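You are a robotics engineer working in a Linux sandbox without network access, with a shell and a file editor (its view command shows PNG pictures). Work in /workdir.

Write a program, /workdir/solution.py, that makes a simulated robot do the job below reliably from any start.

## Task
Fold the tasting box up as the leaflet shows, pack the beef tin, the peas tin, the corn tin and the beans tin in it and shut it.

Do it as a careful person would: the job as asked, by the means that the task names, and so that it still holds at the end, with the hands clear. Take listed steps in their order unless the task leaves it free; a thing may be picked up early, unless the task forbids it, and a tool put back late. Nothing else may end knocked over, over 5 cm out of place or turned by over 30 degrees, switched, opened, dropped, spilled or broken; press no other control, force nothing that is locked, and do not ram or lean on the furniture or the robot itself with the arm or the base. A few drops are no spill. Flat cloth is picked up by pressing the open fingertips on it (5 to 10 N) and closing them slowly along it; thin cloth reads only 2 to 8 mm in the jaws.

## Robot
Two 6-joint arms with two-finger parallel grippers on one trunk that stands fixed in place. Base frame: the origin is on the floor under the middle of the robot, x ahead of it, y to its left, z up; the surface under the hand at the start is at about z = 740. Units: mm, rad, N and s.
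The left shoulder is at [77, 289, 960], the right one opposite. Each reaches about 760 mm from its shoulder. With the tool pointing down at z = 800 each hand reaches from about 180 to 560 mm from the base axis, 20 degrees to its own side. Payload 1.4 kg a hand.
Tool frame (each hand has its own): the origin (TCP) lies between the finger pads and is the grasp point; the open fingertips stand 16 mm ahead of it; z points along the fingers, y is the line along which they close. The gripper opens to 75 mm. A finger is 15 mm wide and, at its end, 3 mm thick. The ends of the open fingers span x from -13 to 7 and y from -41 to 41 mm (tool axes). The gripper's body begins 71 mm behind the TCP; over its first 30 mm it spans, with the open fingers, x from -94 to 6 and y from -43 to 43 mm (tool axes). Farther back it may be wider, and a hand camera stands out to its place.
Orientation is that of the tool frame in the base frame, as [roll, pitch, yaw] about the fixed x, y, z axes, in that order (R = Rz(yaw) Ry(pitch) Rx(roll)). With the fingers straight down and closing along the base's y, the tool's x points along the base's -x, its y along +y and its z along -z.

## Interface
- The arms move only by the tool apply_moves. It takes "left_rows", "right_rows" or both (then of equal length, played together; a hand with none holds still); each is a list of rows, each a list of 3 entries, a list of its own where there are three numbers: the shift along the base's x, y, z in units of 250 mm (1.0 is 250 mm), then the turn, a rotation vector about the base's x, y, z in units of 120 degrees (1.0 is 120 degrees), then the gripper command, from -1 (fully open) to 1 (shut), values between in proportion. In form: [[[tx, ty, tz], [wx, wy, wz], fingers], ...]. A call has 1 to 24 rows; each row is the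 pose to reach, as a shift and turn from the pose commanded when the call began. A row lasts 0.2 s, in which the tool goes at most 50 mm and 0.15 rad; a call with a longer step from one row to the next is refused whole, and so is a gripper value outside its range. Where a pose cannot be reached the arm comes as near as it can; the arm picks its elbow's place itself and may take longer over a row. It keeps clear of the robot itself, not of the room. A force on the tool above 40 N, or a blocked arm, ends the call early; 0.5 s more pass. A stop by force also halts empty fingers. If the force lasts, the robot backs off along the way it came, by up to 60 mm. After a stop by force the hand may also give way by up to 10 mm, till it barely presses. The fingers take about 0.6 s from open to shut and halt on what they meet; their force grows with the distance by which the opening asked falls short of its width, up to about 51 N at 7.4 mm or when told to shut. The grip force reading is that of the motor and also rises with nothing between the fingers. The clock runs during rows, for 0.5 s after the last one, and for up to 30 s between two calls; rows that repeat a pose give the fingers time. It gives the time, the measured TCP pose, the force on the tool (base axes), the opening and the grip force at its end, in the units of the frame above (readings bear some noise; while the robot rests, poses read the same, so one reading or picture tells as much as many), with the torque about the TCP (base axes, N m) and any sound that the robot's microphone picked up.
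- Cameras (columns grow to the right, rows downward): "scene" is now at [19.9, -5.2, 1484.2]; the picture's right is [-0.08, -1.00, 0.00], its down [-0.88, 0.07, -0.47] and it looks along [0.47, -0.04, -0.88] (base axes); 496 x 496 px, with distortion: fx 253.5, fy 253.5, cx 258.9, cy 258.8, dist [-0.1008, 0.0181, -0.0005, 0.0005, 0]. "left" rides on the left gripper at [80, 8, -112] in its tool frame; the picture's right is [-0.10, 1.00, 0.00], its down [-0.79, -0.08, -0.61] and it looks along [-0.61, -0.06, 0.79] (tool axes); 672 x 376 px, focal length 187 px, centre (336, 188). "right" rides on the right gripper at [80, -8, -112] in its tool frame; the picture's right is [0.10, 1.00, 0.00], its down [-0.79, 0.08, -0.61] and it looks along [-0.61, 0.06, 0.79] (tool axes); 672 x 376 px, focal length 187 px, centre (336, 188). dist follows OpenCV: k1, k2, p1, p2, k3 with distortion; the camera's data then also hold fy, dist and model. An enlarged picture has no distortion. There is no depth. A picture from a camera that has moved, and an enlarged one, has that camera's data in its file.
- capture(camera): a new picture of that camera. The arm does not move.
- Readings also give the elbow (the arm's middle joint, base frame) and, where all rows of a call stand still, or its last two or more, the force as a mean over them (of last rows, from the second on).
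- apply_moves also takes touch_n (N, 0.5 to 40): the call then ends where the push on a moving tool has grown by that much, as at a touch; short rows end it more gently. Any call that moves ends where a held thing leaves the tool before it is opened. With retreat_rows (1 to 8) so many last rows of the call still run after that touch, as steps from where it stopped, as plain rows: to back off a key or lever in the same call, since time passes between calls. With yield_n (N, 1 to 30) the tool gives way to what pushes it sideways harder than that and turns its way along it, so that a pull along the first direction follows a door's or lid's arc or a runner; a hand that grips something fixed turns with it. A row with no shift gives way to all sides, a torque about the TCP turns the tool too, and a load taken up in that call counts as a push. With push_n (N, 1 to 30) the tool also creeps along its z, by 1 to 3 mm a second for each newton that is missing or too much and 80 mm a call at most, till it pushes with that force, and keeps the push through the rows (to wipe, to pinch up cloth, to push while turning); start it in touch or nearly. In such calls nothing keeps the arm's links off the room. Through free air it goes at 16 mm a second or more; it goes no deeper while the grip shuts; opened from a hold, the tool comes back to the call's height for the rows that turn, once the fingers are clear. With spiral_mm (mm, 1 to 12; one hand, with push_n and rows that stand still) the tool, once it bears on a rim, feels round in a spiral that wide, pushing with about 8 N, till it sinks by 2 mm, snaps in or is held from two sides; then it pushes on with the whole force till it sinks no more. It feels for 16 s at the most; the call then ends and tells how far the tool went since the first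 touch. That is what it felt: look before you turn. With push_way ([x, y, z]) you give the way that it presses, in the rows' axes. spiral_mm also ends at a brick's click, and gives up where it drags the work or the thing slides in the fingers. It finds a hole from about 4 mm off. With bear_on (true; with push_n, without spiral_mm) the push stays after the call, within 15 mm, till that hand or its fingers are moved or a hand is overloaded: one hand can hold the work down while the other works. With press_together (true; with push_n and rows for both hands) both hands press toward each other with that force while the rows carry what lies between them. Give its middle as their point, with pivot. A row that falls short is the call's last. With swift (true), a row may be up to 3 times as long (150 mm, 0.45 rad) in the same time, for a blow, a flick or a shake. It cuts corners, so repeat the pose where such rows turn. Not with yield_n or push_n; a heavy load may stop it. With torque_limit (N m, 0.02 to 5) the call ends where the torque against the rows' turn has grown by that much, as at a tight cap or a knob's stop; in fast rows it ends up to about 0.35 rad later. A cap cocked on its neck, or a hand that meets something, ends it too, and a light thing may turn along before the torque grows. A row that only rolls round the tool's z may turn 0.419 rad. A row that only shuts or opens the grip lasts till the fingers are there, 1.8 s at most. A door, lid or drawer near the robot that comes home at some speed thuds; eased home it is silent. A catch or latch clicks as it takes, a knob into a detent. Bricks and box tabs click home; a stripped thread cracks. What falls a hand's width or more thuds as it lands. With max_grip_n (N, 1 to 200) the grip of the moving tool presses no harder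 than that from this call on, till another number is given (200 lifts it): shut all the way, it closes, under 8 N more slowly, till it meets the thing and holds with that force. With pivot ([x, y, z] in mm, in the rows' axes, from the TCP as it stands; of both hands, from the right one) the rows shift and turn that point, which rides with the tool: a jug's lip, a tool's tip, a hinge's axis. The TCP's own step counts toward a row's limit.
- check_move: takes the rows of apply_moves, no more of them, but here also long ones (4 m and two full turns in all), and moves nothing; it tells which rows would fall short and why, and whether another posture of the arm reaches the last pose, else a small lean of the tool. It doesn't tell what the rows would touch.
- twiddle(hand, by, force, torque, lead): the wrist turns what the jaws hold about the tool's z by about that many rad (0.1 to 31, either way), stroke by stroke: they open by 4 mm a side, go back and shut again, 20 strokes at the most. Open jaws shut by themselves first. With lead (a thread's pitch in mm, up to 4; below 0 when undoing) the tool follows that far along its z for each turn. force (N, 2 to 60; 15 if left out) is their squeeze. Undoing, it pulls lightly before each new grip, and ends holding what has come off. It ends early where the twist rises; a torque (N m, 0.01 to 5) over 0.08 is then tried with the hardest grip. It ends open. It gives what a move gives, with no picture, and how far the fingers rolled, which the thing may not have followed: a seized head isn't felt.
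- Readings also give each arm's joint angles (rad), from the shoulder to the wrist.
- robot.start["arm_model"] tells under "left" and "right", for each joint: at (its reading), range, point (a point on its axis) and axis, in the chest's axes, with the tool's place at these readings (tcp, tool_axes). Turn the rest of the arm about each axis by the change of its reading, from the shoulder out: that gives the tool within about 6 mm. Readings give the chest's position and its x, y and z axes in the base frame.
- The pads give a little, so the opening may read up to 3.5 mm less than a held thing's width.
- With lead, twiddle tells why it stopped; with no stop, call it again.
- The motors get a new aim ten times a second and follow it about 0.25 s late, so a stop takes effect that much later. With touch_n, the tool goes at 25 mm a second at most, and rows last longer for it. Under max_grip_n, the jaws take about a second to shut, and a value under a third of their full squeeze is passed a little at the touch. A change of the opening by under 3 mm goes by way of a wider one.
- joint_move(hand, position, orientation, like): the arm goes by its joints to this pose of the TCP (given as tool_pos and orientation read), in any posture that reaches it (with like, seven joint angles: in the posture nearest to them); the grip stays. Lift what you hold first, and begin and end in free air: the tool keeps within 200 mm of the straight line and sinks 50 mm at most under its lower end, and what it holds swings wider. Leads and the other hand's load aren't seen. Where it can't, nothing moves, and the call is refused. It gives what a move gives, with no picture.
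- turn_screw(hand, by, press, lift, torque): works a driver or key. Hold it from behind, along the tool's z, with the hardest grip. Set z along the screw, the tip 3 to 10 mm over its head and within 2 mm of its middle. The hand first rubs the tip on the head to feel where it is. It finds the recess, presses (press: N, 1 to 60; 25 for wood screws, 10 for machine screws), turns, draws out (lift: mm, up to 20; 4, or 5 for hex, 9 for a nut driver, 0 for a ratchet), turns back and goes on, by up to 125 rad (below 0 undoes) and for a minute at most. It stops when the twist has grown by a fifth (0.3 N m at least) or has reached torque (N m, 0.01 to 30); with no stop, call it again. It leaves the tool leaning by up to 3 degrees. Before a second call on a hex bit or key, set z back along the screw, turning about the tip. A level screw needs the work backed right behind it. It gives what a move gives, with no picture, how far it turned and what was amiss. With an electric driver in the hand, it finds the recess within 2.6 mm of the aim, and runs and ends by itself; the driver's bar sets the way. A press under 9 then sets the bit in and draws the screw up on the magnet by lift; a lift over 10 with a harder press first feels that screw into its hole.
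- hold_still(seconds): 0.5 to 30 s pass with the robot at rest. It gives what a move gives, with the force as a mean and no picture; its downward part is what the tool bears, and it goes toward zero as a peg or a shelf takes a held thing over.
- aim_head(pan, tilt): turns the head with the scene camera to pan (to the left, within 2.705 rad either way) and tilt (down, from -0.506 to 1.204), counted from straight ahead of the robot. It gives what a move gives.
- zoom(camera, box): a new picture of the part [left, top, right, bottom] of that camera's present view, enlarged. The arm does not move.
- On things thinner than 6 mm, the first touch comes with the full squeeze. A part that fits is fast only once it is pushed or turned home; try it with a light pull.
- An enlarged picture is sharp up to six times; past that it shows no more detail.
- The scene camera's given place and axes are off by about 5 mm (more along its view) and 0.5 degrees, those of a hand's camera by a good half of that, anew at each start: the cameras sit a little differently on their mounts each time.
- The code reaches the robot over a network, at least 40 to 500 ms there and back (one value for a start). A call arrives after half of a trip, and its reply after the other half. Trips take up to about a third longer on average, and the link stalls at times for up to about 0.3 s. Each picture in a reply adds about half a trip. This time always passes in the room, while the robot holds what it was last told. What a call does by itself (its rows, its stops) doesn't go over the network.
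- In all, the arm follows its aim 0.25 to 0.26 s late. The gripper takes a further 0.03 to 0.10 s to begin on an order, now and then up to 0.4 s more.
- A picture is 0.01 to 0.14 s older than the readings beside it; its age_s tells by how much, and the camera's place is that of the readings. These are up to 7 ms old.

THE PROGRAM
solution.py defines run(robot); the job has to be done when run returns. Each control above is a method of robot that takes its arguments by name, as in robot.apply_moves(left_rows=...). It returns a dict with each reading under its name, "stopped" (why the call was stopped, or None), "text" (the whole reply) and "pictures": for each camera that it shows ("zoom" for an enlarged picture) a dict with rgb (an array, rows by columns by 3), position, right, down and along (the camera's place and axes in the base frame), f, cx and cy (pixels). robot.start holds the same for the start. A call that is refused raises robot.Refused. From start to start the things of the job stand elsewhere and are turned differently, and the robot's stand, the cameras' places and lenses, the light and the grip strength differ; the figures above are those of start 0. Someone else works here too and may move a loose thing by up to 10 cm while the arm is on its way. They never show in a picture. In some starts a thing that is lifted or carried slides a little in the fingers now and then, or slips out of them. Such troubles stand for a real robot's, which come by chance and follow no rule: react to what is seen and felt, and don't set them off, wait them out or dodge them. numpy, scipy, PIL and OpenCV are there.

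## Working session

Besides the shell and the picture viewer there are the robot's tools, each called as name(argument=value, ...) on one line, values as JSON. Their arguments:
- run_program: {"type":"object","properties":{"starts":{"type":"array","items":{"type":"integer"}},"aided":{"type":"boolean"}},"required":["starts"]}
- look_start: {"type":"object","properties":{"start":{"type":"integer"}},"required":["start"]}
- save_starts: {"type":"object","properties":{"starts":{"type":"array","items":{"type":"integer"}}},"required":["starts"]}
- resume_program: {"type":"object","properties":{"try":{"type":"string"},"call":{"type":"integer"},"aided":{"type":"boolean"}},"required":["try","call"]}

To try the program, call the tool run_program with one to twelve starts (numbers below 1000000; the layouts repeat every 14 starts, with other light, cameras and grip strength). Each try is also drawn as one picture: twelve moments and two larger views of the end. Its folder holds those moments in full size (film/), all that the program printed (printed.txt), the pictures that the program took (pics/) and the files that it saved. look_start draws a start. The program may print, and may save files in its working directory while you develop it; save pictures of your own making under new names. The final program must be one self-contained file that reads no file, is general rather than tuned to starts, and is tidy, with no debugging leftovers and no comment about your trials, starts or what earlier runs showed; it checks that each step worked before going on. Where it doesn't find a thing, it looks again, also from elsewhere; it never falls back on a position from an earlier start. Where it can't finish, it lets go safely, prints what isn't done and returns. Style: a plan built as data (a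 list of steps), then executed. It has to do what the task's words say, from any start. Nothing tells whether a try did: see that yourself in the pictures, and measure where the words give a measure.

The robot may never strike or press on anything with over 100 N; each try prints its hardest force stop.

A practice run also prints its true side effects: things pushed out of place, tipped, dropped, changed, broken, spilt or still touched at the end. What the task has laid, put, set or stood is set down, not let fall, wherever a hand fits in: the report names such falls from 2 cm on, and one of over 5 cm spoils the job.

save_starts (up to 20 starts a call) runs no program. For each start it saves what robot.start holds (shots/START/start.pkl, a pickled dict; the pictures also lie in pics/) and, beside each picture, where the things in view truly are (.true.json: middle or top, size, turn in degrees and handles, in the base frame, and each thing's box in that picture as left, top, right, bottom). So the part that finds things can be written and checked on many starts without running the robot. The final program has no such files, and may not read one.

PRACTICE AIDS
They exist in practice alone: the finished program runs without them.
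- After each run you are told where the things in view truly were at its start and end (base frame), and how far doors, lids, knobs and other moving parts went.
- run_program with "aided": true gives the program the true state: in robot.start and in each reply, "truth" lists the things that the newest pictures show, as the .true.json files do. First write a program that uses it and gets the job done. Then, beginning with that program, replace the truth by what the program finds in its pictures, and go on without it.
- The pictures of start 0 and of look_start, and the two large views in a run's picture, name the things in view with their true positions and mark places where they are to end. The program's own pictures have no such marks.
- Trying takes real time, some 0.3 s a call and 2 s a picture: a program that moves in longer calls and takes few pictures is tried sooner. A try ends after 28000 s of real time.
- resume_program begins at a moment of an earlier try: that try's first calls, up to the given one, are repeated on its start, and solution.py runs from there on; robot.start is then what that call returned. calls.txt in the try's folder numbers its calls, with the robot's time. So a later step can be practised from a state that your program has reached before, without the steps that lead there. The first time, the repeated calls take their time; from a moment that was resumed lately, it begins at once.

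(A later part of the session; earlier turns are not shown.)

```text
truly, at the end (base frame, mm): tasting box middle [227.0, 17.0, 741.0], turned -97.0 degrees; beef tin middle [256.0, 50.0, 753.0], turned -99.0 degrees; tasting box inside top [229.0, 17.0, 743.0], turned -97.0 degrees; peas tin middle [202.0, 50.0, 753.0], turned 81.0 degrees; corn tin middle [237.0, -29.0, 753.0], turned -99.0 degrees; beans tin middle [185.0, -14.0, 753.0], turned 81.0 degrees; tasting box right lid wing middle [302.0, -71.0, 826.0], turned to 101.3 degrees (shut 90.0, open 0.0); tasting box left lid wing middle [322.0, 85.0, 826.0], turned to 99.9 degrees (shut 90.0, open 0.0); tasting box left side middle [238.0, 104.0, 765.0], turned to 89.0 degrees (shut 90.0, open 0.0); cup bracket middle [559.0, -605.0, 744.0], turned -90.0 degrees; tasting box right side middle [216.0, -68.0, 765.0], turned to 90.3 degrees (shut 90.0, open 0.0); catch beaker middle [616.0, -490.0, 779.0], turned -90.0 degrees; tasting box right back ear middle [287.0, -51.0, 765.0], turned to 94.7 degrees (shut 90.0, open 0.0); tasting box left back ear middle [303.0, 69.0, 765.0], turned to 93.4 degrees (shut 90.0, open 0.0); tasting box lid flap middle [296.0, 9.0, 893.0], turned to 81.0 degrees (shut 90.0, open 0.0); tasting box lid middle [329.0, 5.0, 827.0], turned to 79.5 degrees (shut 90.0, open 0.0)
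truly, parts that move: tasting box right front ear turns from 90 (shut) to 0 (open) degrees: -0 at the start, -57.6 to 133.1 on the way, 89.6 at the end; tasting box front wall turns from 90 (shut) to 0 (open) degrees: -0 at the start, -0.1 to 90.6 on the way, 89.4 at the end; tasting box wall top turns from 90 (shut) to 0 (open) degrees: -0 at the start, -0 to 92.8 on the way, 86.9 at the end; tasting box inner wall turns from 90 (shut) to 0 (open) degrees: 0 at the start, 0 to 108.1 on the way, 92.2 at the end; tasting box right side turns from 90 (shut) to 0 (open) degrees: 0 at the start, 0 to 154.9 on the way, 90.3 at the end; tasting box left front ear turns from 90 (shut) to 0 (open) degrees: -0 at the start, -28.4 to 132.2 on the way, 89.6 at the end; tasting box left side turns from 90 (shut) to 0 (open) degrees: 0 at the start, -0.1 to 147.1 on the way, 89 at the end; tasting box right back ear turns from 90 (shut) to 0 (open) degrees: 0 at the start, -57.5 to 172 on the way, 94.7 at the end
shut the lid: a hand did not get where it was sent
shut the lid: the box is not seen in the shape it should have
shut the lid: stopped in row 3 (right hand): the force on the tool passed its limit at 60 N (the readings are from after the stop); the commanded pose is now the measured one
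fold the tuck flap: the finger has missed the lid's end
shut the lid: the lid has not come along with the finger
Not done: shut the lid; press the lid home

start 35: the program ran to its end; ended at 1400 s after 1371 calls; force stops 0; side effects: none; picture: runs/074_start35/film.png
truly, at the start (base frame, mm): tasting box middle [300.0, 17.0, 741.0], turned -74.0 degrees; beef tin middle [255.0, 240.0, 750.0], turned -165.0 degrees; tasting box inside top [302.0, 17.0, 743.0], turned -74.0 degrees; peas tin middle [360.0, 355.0, 750.0], turned 27.0 degrees; corn tin middle [300.0, -200.0, 750.0], turned -30.0 degrees; beans tin middle [518.0, -156.0, 750.0], turned 48.0 degrees; tasting box left back ear middle [364.0, 149.0, 741.0], turned to 0.0 degrees (shut 90.0, open 0.0); tasting box left side middle [270.0, 123.0, 741.0], turned to 0.0 degrees (shut 90.0, open 0.0); tasting box left lid wing middle [459.0, 166.0, 741.0], turned to 0.0 degrees (shut 90.0, open 0.0); tasting box front wall middle [206.0, -10.0, 741.0], turned to -0.0 degrees (shut 90.0, open 0.0); tasting box right front ear middle [234.0, -116.0, 741.0], turned to -0.0 degrees (shut 90.0, open 0.0); tasting box right side middle [330.0, -89.0, 741.0], turned to 0.0 degrees (shut 90.0, open 0.0); tasting box wall top middle [180.0, -17.0, 741.0], turned to -0.0 degrees (shut 90.0, open 0.0); tasting box back wall middle [394.0, 44.0, 741.0], turned to -0.0 degrees (shut 90.0, open 0.0); tasting box inner wall middle [155.0, -24.0, 741.0], turned to -0.0 degrees (shut 90.0, open 0.0); tasting box left front ear middle [174.0, 96.0, 741.0], turned to -0.0 degrees (shut 90.0, open 0.0)
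truly, at the end (base frame, mm): tasting box middle [176.0, -12.0, 741.0], turned -118.0 degrees; beef tin middle [229.0, 6.0, 753.0], turned 63.0 degrees; tasting box inside top [178.0, -13.0, 743.0], turned -118.0 degrees; peas tin middle [173.0, 35.0, 753.0], turned -117.0 degrees; corn tin middle [197.0, -63.0, 753.0], turned 62.0 degrees; beans tin middle [143.0, -38.0, 753.0], turned 61.0 degrees; tasting box right lid wing middle [248.0, -147.0, 846.0], turned to 78.3 degrees (shut 90.0, open 0.0); tasting box lid flap middle [320.0, -89.0, 911.0], turned to 64.5 degrees (shut 90.0, open 0.0); cup bracket middle [509.0, -605.0, 744.0], turned -90.0 degrees; catch beaker middle [566.0, -490.0, 779.0], turned -90.0 degrees; tasting box lid middle [300.0, -78.0, 835.0], turned to 16.1 degrees (shut 90.0, open 0.0); tasting box right back ear middle [210.0, -98.0, 765.0], turned to 90.0 degrees (shut 90.0, open 0.0); tasting box right side middle [135.0, -88.0, 765.0], turned to 89.1 degrees (shut 90.0, open 0.0); tasting box back wall middle [257.0, -55.0, 758.0], turned to 45.0 degrees (shut 90.0, open 0.0); tasting box left side middle [217.0, 65.0, 765.0], turned to 89.1 degrees (shut 90.0, open 0.0); tasting box left lid wing middle [326.0, -1.0, 847.0], turned to 95.7 degrees (shut 90.0, open 0.0)
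truly, parts that move: tasting box left back ear turns from 90 (shut) to 0 (open) degrees: 0 at the start, -20 to 172 on the way, 90 at the end; tasting box left side turns from 90 (shut) to 0 (open) degrees: 0 at the start, -0.1 to 144.1 on the way, 89.1 at the end; tasting box left lid wing turns from 90 (shut) to 0 (open) degrees: 0 at the start, 0 to 172 on the way, 95.7 at the end; tasting box front wall turns from 90 (shut) to 0 (open) degrees: -0 at the start, -0.1 to 90.7 on the way, 89.4 at the end; tasting box right front ear turns from 90 (shut) to 0 (open) degrees: -0 at the start, -27.9 to 134.2 on the way, 89.6 at the end; tasting box right side turns from 90 (shut) to 0 (open) degrees: 0 at the start, 0 to 146.6 on the way, 89.1 at the end; tasting box wall top turns from 90 (shut) to 0 (open) degrees: -0 at the start, -0.1 to 92.9 on the way, 87.8 at the end; tasting box back wall turns from 90 (shut) to 0 (open) degrees: -0 at the start, -0.5 to 90.5 on the way, 45 at the end
fold up the right side: the finger has found nothing to press on
shut the lid: a hand did not get where it was sent
fold the tuck flap: the peas tin is not to be seen
fold the tuck flap: the peas tin is not to be seen
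fold the tuck flap: the peas tin is not to be seen
Not done: shut the lid; press the lid home

start 36: the program ran to its end; ended at 893 s after 732 calls; force stops 0; side effects: none; picture: runs/074_start36/film.png
truly, at the start (base frame, mm): tasting box middle [424.0, 60.0, 741.0], turned -120.0 degrees; beef tin middle [556.0, 295.0, 750.0], turned -176.0 degrees; tasting box inside top [425.0, 59.0, 743.0], turned -120.0 degrees; peas tin middle [413.0, 386.0, 750.0], turned -164.0 degrees; corn tin middle [317.0, -182.0, 750.0], turned 77.0 degrees; beans tin middle [485.0, -217.0, 750.0], turned 159.0 degrees; tasting box right front ear middle [283.0, 14.0, 741.0], turned to -0.0 degrees (shut 90.0, open 0.0); tasting box inner wall middle [293.0, 135.0, 741.0], turned to 0.0 degrees (shut 90.0, open 0.0); tasting box wall top middle [316.0, 121.0, 741.0], turned to -0.0 degrees (shut 90.0, open 0.0); tasting box right side middle [369.0, -36.0, 741.0], turned to 0.0 degrees (shut 90.0, open 0.0); tasting box front wall middle [339.0, 108.0, 741.0], turned to -0.0 degrees (shut 90.0, open 0.0); tasting box left front ear middle [392.0, 205.0, 741.0], turned to -0.0 degrees (shut 90.0, open 0.0); tasting box right back ear middle [454.0, -84.0, 741.0], turned to 0.0 degrees (shut 90.0, open 0.0); tasting box left side middle [479.0, 155.0, 741.0], turned to 0.0 degrees (shut 90.0, open 0.0); tasting box back wall middle [509.0, 11.0, 741.0], turned to -0.0 degrees (shut 90.0, open 0.0); tasting box right lid wing middle [542.0, -123.0, 741.0], turned to 0.0 degrees (shut 90.0, open 0.0)
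truly, at the end (base frame, mm): tasting box middle [273.0, -500.0, 741.0], turned 179.0 degrees; beef tin middle [482.0, 297.0, 750.0], turned -175.0 degrees; tasting box inside top [273.0, -501.0, 743.0], turned 179.0 degrees; peas tin middle [413.0, 386.0, 750.0], turned -164.0 degrees; corn tin middle [321.0, -225.0, 750.0], turned 74.0 degrees; beans tin middle [495.0, -239.0, 750.0], turned 160.0 degrees; tasting box inner wall middle [274.0, -418.0, 792.0], turned to 67.3 degrees (shut 90.0, open 0.0); tasting box wall top middle [274.0, -396.0, 781.0], turned to 43.7 degrees (shut 90.0, open 0.0); tasting box right front ear middle [213.0, -424.0, 769.0], turned to 81.1 degrees (shut 90.0, open 0.0); tasting box front wall middle [274.0, -411.0, 760.0], turned to 50.6 degrees (shut 90.0, open 0.0); tasting box left front ear middle [335.0, -425.0, 769.0], turned to 81.1 degrees (shut 90.0, open 0.0); tasting box right side middle [183.0, -499.0, 765.0], turned to 82.3 degrees (shut 90.0, open 0.0); tasting box left side middle [363.0, -501.0, 765.0], turned to 82.3 degrees (shut 90.0, open 0.0); tasting box right back ear middle [209.0, -570.0, 768.0], turned to 89.7 degrees (shut 90.0, open 0.0); tasting box left back ear middle [336.0, -571.0, 768.0], turned to 89.7 degrees (shut 90.0, open 0.0); tasting box back wall middle [272.0, -597.0, 745.0], turned to 8.3 degrees (shut 90.0, open 0.0)
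truly, parts that move: tasting box right front ear turns from 90 (shut) to 0 (open) degrees: -0 at the start, -34 to 133.1 on the way, 81.1 at the end; tasting box inner wall turns from 90 (shut) to 0 (open) degrees: 0 at the start, 0 to 113.8 on the way, 67.3 at the end; tasting box wall top turns from 90 (shut) to 0 (open) degrees: -0 at the start, -0 to 77.7 on the way, 43.7 at the end; tasting box right side turns from 90 (shut) to 0 (open) degrees: 0 at the start, 0 to 148.6 on the way, 82.3 at the end; tasting box front wall turns from 90 (shut) to 0 (open) degrees: -0 at the start, -0.1 to 90.6 on the way, 50.6 at the end; tasting box left front ear turns from 90 (shut) to 0 (open) degrees: -0 at the start, -32.6 to 130.4 on the way, 81.1 at the end; tasting box right back ear turns from 90 (shut) to 0 (open) degrees: 0 at the start, -33.9 to 172 on the way, 89.7 at the end; tasting box left side turns from 90 (shut) to 0 (open) degrees: 0 at the start, 0 to 148.3 on the way, 82.3 at the end
roll the inner wall down into its slots: practice fault
roll the inner wall down into its slots: the box is not seen in the shape it should have
roll the inner wall down into its slots: the box is not seen in the shape it should have
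roll the inner wall down into its slots: the box is not seen in the shape it should have
roll the inner wall down into its slots: the box is not seen in the shape it should have
roll the inner wall down into its slots: the box is not seen in the shape it should have
Not done: roll the inner wall down into its slots; fold the lid's right wing; fold the lid's left wing; raise the back wall; fold the tuck flap; pack the beef tin; pack the peas tin; pack the corn tin; pack the beans tin; shut the lid; press the lid home

start 37: the program ran to its end; ended at 998 s after 955 calls; force stops 0; side effects: none; picture: runs/074_start37/film.png
truly, at the start (base frame, mm): tasting box middle [453.0, 103.0, 741.0], turned -79.0 degrees; beef tin middle [384.0, 313.0, 750.0], turned 84.0 degrees; tasting box inside top [455.0, 104.0, 743.0], turned -79.0 degrees; peas tin middle [579.0, 364.0, 750.0], turned 95.0 degrees; corn tin middle [381.0, -211.0, 750.0], turned 140.0 degrees; beans tin middle [677.0, -216.0, 750.0], turned -61.0 degrees; tasting box left front ear middle [335.0, 193.0, 741.0], turned to -0.0 degrees (shut 90.0, open 0.0); tasting box left side middle [433.0, 212.0, 741.0], turned to 0.0 degrees (shut 90.0, open 0.0); tasting box right front ear middle [375.0, -23.0, 741.0], turned to -0.0 degrees (shut 90.0, open 0.0); tasting box inner wall middle [305.0, 76.0, 741.0], turned to -0.0 degrees (shut 90.0, open 0.0); tasting box front wall middle [357.0, 85.0, 741.0], turned to -0.0 degrees (shut 90.0, open 0.0); tasting box wall top middle [331.0, 80.0, 741.0], turned to -0.0 degrees (shut 90.0, open 0.0); tasting box left back ear middle [528.0, 229.0, 741.0], turned to 0.0 degrees (shut 90.0, open 0.0); tasting box right side middle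 [473.0, -5.0, 741.0], turned to 0.0 degrees (shut 90.0, open 0.0); tasting box back wall middle [549.0, 121.0, 741.0], turned to -0.0 degrees (shut 90.0, open 0.0); tasting box left lid wing middle [625.0, 237.0, 741.0], turned to 0.0 degrees (shut 90.0, open 0.0)
truly, at the end (base frame, mm): tasting box middle [327.0, -3.0, 741.0], turned -89.0 degrees; beef tin middle [384.0, 313.0, 750.0], turned 84.0 degrees; tasting box inside top [328.0, -3.0, 743.0], turned -89.0 degrees; peas tin middle [486.0, 384.0, 750.0], turned 100.0 degrees; corn tin middle [379.0, -235.0, 750.0], turned 136.0 degrees; beans tin middle [505.0, -267.0, 750.0], turned -66.0 degrees; tasting box right side middle [328.0, -90.0, 765.0], turned to 89.3 degrees (shut 90.0, open 0.0); tasting box left side middle [325.0, 84.0, 765.0], turned to 89.0 degrees (shut 90.0, open 0.0); tasting box right back ear middle [396.0, -63.0, 765.0], turned to 94.0 degrees (shut 90.0, open 0.0); tasting box left back ear middle [401.0, 59.0, 765.0], turned to 78.7 degrees (shut 90.0, open 0.0)
truly, parts that move: tasting box left front ear turns from 90 (shut) to 0 (open) degrees: -0 at the start, -29.8 to 130.3 on the way, 89.6 at the end; tasting box left side turns from 90 (shut) to 0 (open) degrees: 0 at the start, 0 to 147.6 on the way, 89 at the end; tasting box right front ear turns from 90 (shut) to 0 (open) degrees: -0 at the start, -28.2 to 127.1 on the way, 89.6 at the end; tasting box inner wall turns from 90 (shut) to 0 (open) degrees: -0 at the start, -0 to 108.4 on the way, 93.2 at the end; tasting box front wall turns from 90 (shut) to 0 (open) degrees: -0 at the start, -0 to 90.6 on the way, 89.4 at the end; tasting box wall top turns from 90 (shut) to 0 (open) degrees: -0 at the start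, -0 to 93.5 on the way, 86 at the end; tasting box left back ear turns from 90 (shut) to 0 (open) degrees: 0 at the start, -29.7 to 172 on the way, 78.7 at the end; tasting box right side turns from 90 (shut) to 0 (open) degrees: 0 at the start, 0 to 147.1 on the way, 89.3 at the end
Not done: raise the back wall; fold the tuck flap; pack the beef tin; pack the peas tin; pack the corn tin; pack the beans tin; shut the lid; press the lid home

start 38: the program ran to its end; ended at 1551 s after 1368 calls; force stops 0; side effects: none; picture: runs/074_start38/film.png
truly, at the start (base frame, mm): tasting box middle [403.0, 40.0, 741.0], turned -86.0 degrees; beef tin middle [214.0, 257.0, 750.0], turned 88.0 degrees; tasting box inside top [405.0, 40.0, 743.0], turned -86.0 degrees; peas tin middle [488.0, 292.0, 750.0], turned 14.0 degrees; corn tin middle [229.0, -272.0, 750.0], turned -59.0 degrees; beans tin middle [345.0, -193.0, 750.0], turned -159.0 degrees; tasting box right front ear middle [311.0, -77.0, 741.0], turned to -0.0 degrees (shut 90.0, open 0.0); tasting box left side middle [396.0, 150.0, 741.0], turned to 0.0 degrees (shut 90.0, open 0.0); tasting box right side middle [410.0, -70.0, 741.0], turned to 0.0 degrees (shut 90.0, open 0.0); tasting box left front ear middle [296.0, 143.0, 741.0], turned to -0.0 degrees (shut 90.0, open 0.0); tasting box left back ear middle [493.0, 156.0, 741.0], turned to 0.0 degrees (shut 90.0, open 0.0); tasting box front wall middle [306.0, 33.0, 741.0], turned to -0.0 degrees (shut 90.0, open 0.0); tasting box wall top middle [279.0, 31.0, 741.0], turned to -0.0 degrees (shut 90.0, open 0.0); tasting box inner wall middle [252.0, 30.0, 741.0], turned to 0.0 degrees (shut 90.0, open 0.0); tasting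 box right back ear middle [507.0, -63.0, 741.0], turned to 0.0 degrees (shut 90.0, open 0.0); tasting box left lid wing middle [589.0, 152.0, 741.0], turned to 0.0 degrees (shut 90.0, open 0.0)
truly, at the end (base frame, mm): tasting box middle [328.0, 1.0, 741.0], turned -92.0 degrees; beef tin middle [372.0, 37.0, 753.0], turned 88.0 degrees; tasting box inside top [329.0, 1.0, 743.0], turned -92.0 degrees; peas tin middle [304.0, 42.0, 753.0], turned -92.0 degrees; cup bracket middle [509.0, -605.0, 744.0], turned -90.0 degrees; catch beaker middle [566.0, -490.0, 779.0], turned -90.0 degrees; tasting box right side middle [325.0, -86.0, 765.0], turned to 89.4 degrees (shut 90.0, open 0.0); tasting box left side middle [331.0, 88.0, 765.0], turned to 89.3 degrees (shut 90.0, open 0.0); tasting box right lid wing middle [329.0, -81.0, 770.0], turned to 90.9 degrees (shut 90.0, open 0.0); tasting box left lid wing middle [335.0, 81.0, 770.0], turned to 95.2 degrees (shut 90.0, open 0.0); tasting box left front ear middle [259.0, 61.0, 765.0], turned to 89.6 degrees (shut 90.0, open 0.0); tasting box right front ear middle [255.0, -54.0, 765.0], turned to 89.6 degrees (shut 90.0, open 0.0); tasting box right back ear middle [396.0, -62.0, 765.0], turned to 89.4 degrees (shut 90.0, open 0.0); tasting box left back ear middle [401.0, 59.0, 765.0], turned to 89.5 degrees (shut 90.0, open 0.0); stand leg middle [681.0, -470.0, 813.0], turned 90.0 degrees
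truly, parts that move: tasting box right front ear turns from 90 (shut) to 0 (open) degrees: -0 at the start, -28 to 130 on the way, 89.6 at the end; tasting box left side turns from 90 (shut) to 0 (open) degrees: 0 at the start, 0 to 146.6 on the way, 89.3 at the end; tasting box right side turns from 90 (shut) to 0 (open) degrees: 0 at the start, 0 to 147 on the way, 89.4 at the end; tasting box left front ear turns from 90 (shut) to 0 (open) degrees: -0 at the start, -27.9 to 131.5 on the way, 89.6 at the end; tasting box left back ear turns from 90 (shut) to 0 (open) degrees: 0 at the start, -27.8 to 172 on the way, 89.5 at the end; tasting box front wall turns from 90 (shut) to 0 (open) degrees: -0 at the start, -0 to 90.7 on the way, 89.4 at the end; tasting box wall top turns from 90 (shut) to 0 (open) degrees: -0 at the start, -0.1 to 91.5 on the way, 87.8 at the end; tasting box inner wall turns from 90 (shut) to 0 (open) degrees: 0 at the start, 0 to 106.9 on the way, 91.3 at the end
shut the lid: a hand did not get where it was sent
shut the lid: the finger has found nothing to press on
The box is folded, packed and shut.

start 39: the program ran to its end; ended at 1195 s after 1209 calls; force stops 1, the hardest at 42 N; side effects: none; picture: runs/074_start39/film.png
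truly, at the start (base frame, mm): tasting box middle [395.0, 39.0, 741.0], turned -82.0 degrees; beef tin middle [345.0, 294.0, 750.0], turned 150.0 degrees; tasting box inside top [397.0, 39.0, 743.0], turned -82.0 degrees; peas tin middle [326.0, 390.0, 750.0], turned -31.0 degrees; corn tin middle [266.0, -169.0, 750.0], turned -110.0 degrees; beans tin middle [465.0, -142.0, 750.0], turned 1.0 degrees; tasting box wall top middle [272.0, 22.0, 741.0], turned to -0.0 degrees (shut 90.0, open 0.0); tasting box inner wall middle [245.0, 19.0, 741.0], turned to 0.0 degrees (shut 90.0, open 0.0); tasting box front wall middle [298.0, 26.0, 741.0], turned to -0.0 degrees (shut 90.0, open 0.0); tasting box right front ear middle [311.0, -84.0, 741.0], turned to -0.0 degrees (shut 90.0, open 0.0); tasting box right side middle [410.0, -70.0, 741.0], turned to 0.0 degrees (shut 90.0, open 0.0); tasting box left front ear middle [281.0, 134.0, 741.0], turned to -0.0 degrees (shut 90.0, open 0.0); tasting box left side middle [380.0, 148.0, 741.0], turned to 0.0 degrees (shut 90.0, open 0.0); tasting box left back ear middle [477.0, 161.0, 741.0], turned to 0.0 degrees (shut 90.0, open 0.0); tasting box back wall middle [492.0, 52.0, 741.0], turned to -0.0 degrees (shut 90.0, open 0.0); tasting box right back ear middle [506.0, -57.0, 741.0], turned to 0.0 degrees (shut 90.0, open 0.0)
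truly, at the end (base frame, mm): tasting box middle [186.0, -11.0, 741.0], turned -123.0 degrees; beef tin middle [231.0, 5.0, 753.0], turned 56.0 degrees; tasting box inside top [188.0, -12.0, 743.0], turned -123.0 degrees; peas tin middle [188.0, 34.0, 753.0], turned -124.0 degrees; corn tin middle [192.0, -54.0, 753.0], turned -126.0 degrees; beans tin middle [146.0, -28.0, 753.0], turned 55.0 degrees; tasting box right lid wing middle [275.0, -170.0, 812.0], turned to 82.0 degrees (shut 90.0, open 0.0); tasting box right back ear middle [211.0, -99.0, 765.0], turned to 93.1 degrees (shut 90.0, open 0.0); tasting box lid flap middle [367.0, -129.0, 862.0], turned to 64.0 degrees (shut 90.0, open 0.0); tasting box right side middle [139.0, -83.0, 765.0], turned to 89.0 degrees (shut 90.0, open 0.0); tasting box lid middle [330.0, -104.0, 797.0], turned to 32.6 degrees (shut 90.0, open 0.0); tasting box back wall middle [268.0, -64.0, 746.0], turned to 10.0 degrees (shut 90.0, open 0.0); tasting box left lid wing middle [365.0, -32.0, 812.0], turned to 94.8 degrees (shut 90.0, open 0.0); tasting box left back ear middle [277.0, 2.0, 765.0], turned to 94.1 degrees (shut 90.0, open 0.0); tasting box left side middle [234.0, 62.0, 765.0], turned to 88.9 degrees (shut 90.0, open 0.0)
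truly, parts that move: tasting box wall top turns from 90 (shut) to 0 (open) degrees: -0 at the start, -0 to 89.2 on the way, 83.7 at the end; tasting box inner wall turns from 90 (shut) to 0 (open) degrees: 0 at the start, 0 to 108.2 on the way, 95.4 at the end; tasting box front wall turns from 90 (shut) to 0 (open) degrees: -0 at the start, -0 to 90.7 on the way, 89.4 at the end; tasting box right front ear turns from 90 (shut) to 0 (open) degrees: -0 at the start, -31.8 to 133.2 on the way, 89.6 at the end; tasting box right side turns from 90 (shut) to 0 (open) degrees: 0 at the start, 0 to 148.1 on the way, 89 at the end; tasting box left front ear turns from 90 (shut) to 0 (open) degrees: -0 at the start, -23.6 to 132.2 on the way, 89.6 at the end; tasting box left side turns from 90 (shut) to 0 (open) degrees: 0 at the start, 0 to 145.4 on the way, 88.9 at the end; tasting box left back ear turns from 90 (shut) to 0 (open) degrees: 0 at the start, -23.6 to 172 on the way, 94.1 at the end
shut the lid: stopped in row 2 (right hand): the force on the tool passed its limit at 42 N (the readings are from after the stop); the commanded pose is now the measured one
shut the lid: the beans tin is not to be seen
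shut the lid: a hand did not get where it was sent
shut the lid: the beans tin is not to be seen
shut the lid: a hand did not get where it was sent
Not done: shut the lid; press the lid home

start 41: the program ran to its end; ended at 857 s after 771 calls; force stops 0; side effects: none; picture: runs/074_start41/film.png
truly, at the start (base frame, mm): tasting box middle [389.0, 119.0, 741.0], turned -105.0 degrees; beef tin middle [508.0, 312.0, 750.0], turned 40.0 degrees; tasting box inside top [391.0, 118.0, 743.0], turned -105.0 degrees; peas tin middle [366.0, 428.0, 750.0], turned -174.0 degrees; corn tin middle [270.0, -157.0, 750.0], turned 98.0 degrees; beans tin middle [354.0, -122.0, 750.0], turned 0.0 degrees; tasting box right front ear middle [265.0, 38.0, 741.0], turned to -0.0 degrees (shut 90.0, open 0.0); tasting box right side middle [361.0, 12.0, 741.0], turned to 0.0 degrees (shut 90.0, open 0.0); tasting box wall top middle [269.0, 150.0, 741.0], turned to -0.0 degrees (shut 90.0, open 0.0); tasting box inner wall middle [243.0, 157.0, 741.0], turned to 0.0 degrees (shut 90.0, open 0.0); tasting box right back ear middle [455.0, -12.0, 741.0], turned to 0.0 degrees (shut 90.0, open 0.0); tasting box front wall middle [295.0, 144.0, 741.0], turned to -0.0 degrees (shut 90.0, open 0.0); tasting box left front ear middle [320.0, 251.0, 741.0], turned to -0.0 degrees (shut 90.0, open 0.0); tasting box left side middle [417.0, 225.0, 741.0], turned to 0.0 degrees (shut 90.0, open 0.0); tasting box back wall middle [484.0, 94.0, 741.0], turned to -0.0 degrees (shut 90.0, open 0.0); tasting box right lid wing middle [551.0, -27.0, 741.0], turned to 0.0 degrees (shut 90.0, open 0.0)
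truly, at the end (base frame, mm): tasting box middle [443.0, 7.0, 742.0], turned -91.0 degrees; beef tin middle [508.0, 312.0, 750.0], turned 40.0 degrees; tasting box inside top [445.0, 7.0, 743.0], turned -91.0 degrees; peas tin middle [366.0, 428.0, 750.0], turned -174.0 degrees; corn tin middle [332.0, -239.0, 750.0], turned 74.0 degrees; beans tin middle [453.0, -236.0, 750.0], turned -23.0 degrees; cup bracket middle [559.0, -555.0, 744.0], turned -90.0 degrees; catch beaker middle [616.0, -440.0, 779.0], turned -90.0 degrees; tasting box left front ear middle [373.0, 65.0, 765.0], turned to 89.6 degrees (shut 90.0, open 0.0); tasting box left side middle [444.0, 93.0, 765.0], turned to 89.8 degrees (shut 90.0, open 0.0); tasting box right side middle [442.0, -80.0, 765.0], turned to 89.4 degrees (shut 90.0, open 0.0); tasting box right front ear middle [371.0, -50.0, 765.0], turned to 89.6 degrees (shut 90.0, open 0.0)
truly, parts that move: tasting box right front ear turns from 90 (shut) to 0 (open) degrees: -0 at the start, -24 to 133.6 on the way, 89.6 at the end; tasting box right side turns from 90 (shut) to 0 (open) degrees: 0 at the start, 0 to 145.4 on the way, 89.4 at the end; tasting box wall top turns from 90 (shut) to 0 (open) degrees: -0 at the start, -0 to 92.4 on the way, 92.3 at the end; tasting box inner wall turns from 90 (shut) to 0 (open) degrees: 0 at the start, 0 to 101 on the way, 86.9 at the end; tasting box right back ear turns from 90 (shut) to 0 (open) degrees: 0 at the start, -24 to 172 on the way, 89.9 at the end; tasting box front wall turns from 90 (shut) to 0 (open) degrees: -0 at the start, -0 to 90.7 on the way, 89.4 at the end; tasting box left front ear turns from 90 (shut) to 0 (open) degrees: -0 at the start, -26.9 to 134.9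 on the way, 89.6 at the end; tasting box left side turns from 90 (shut) to 0 (open) degrees: 0 at the start, 0 to 146.1 on the way, 89.8 at the end
roll the inner wall down into its slots: the box is not seen in the shape it should have
roll the inner wall down into its slots: the box is not seen in the shape it should have
Not done: roll the inner wall down into its slots; fold the lid's right wing; fold the lid's left wing; raise the back wall; fold the tuck flap; pack the beef tin; pack the peas tin; pack the corn tin; pack the beans tin; shut the lid; press the lid home
```

```bash
cd /workdir; ls runs | tail -15; cat lg.sh; cat mk.py
```

```text
073_start24
073_start26
073_start27
074_start28
074_start29
074_start30
074_start31
074_start33
074_start34
074_start35
074_start36
074_start37
074_start38
074_start39
074_start41
#!/bin/bash
# lg.sh run_start from-pattern [lines]  : compact log view
grep -v "take_beari\|park:\|withdraw" /workdir/runs/$1/log.txt | grep -A${3:-40} -m1 -- "$2" | sed 's/ |$//' | cut -c1-${4:-150}
#!/usr/bin/env python3
# mk.py [final] [KEY=value ...] [resume=RUNDIR:step-substring]
import sys,glob,pickle,numpy as np,py_compile
src=''.join(open(f).read() for f in sorted(glob.glob('/workdir/src/[a-y]_*.py')))
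if 'final' not in sys.argv:
    o=dict(CHECK='False',TRUE_ANGLES='False',TRUE_TINS='False',TIPS='False',TRIES='9',CALS='None',STOP_AFTER='None',RESUME='None')
    def plain(x):
        if isinstance(x,dict): return {k:plain(v) for k,v in x.items()}
        if isinstance(x,(list,tuple)): return [plain(v) for v in x]
        return x.tolist() if hasattr(x,'tolist') else x
    extra=''
    for a in sys.argv[1:]:
        k,v=a.split('=',1)
        if k=='resume':
            d,name=v.split(':'); f=open(glob.glob(f'/workdir/runs/{d}*/state.pkl')[0],'rb')
            while name not in (st:=pickle.load(f))['step']: pass
            def plain(x):
                if isinstance(x,dict): return {k:plain(v) for k,v in x.items()}
                if isinstance(x,(list,tuple)): return [plain(v) for v in x]
                return x.tolist() if hasattr(x,'tolist') else x
            o['RESUME']=repr(plain(st)); print('resume at call',st['n'],st['step'])
        elif k=='cals': o['CALS']=repr(plain(pickle.load(open('/workdir/data/cals.pkl','rb'))))
        elif k=='exp': extra=open(v).read()
        else: o[k]=v
    src+='\n'+''.join(f'{k}={v}\n' for k,v in o.items())+open('/workdir/src/z_dev.py').read()+extra
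open('/workdir/solution.py','w').write(src); py_compile.compile('/workdir/solution.py',doraise=True)
```

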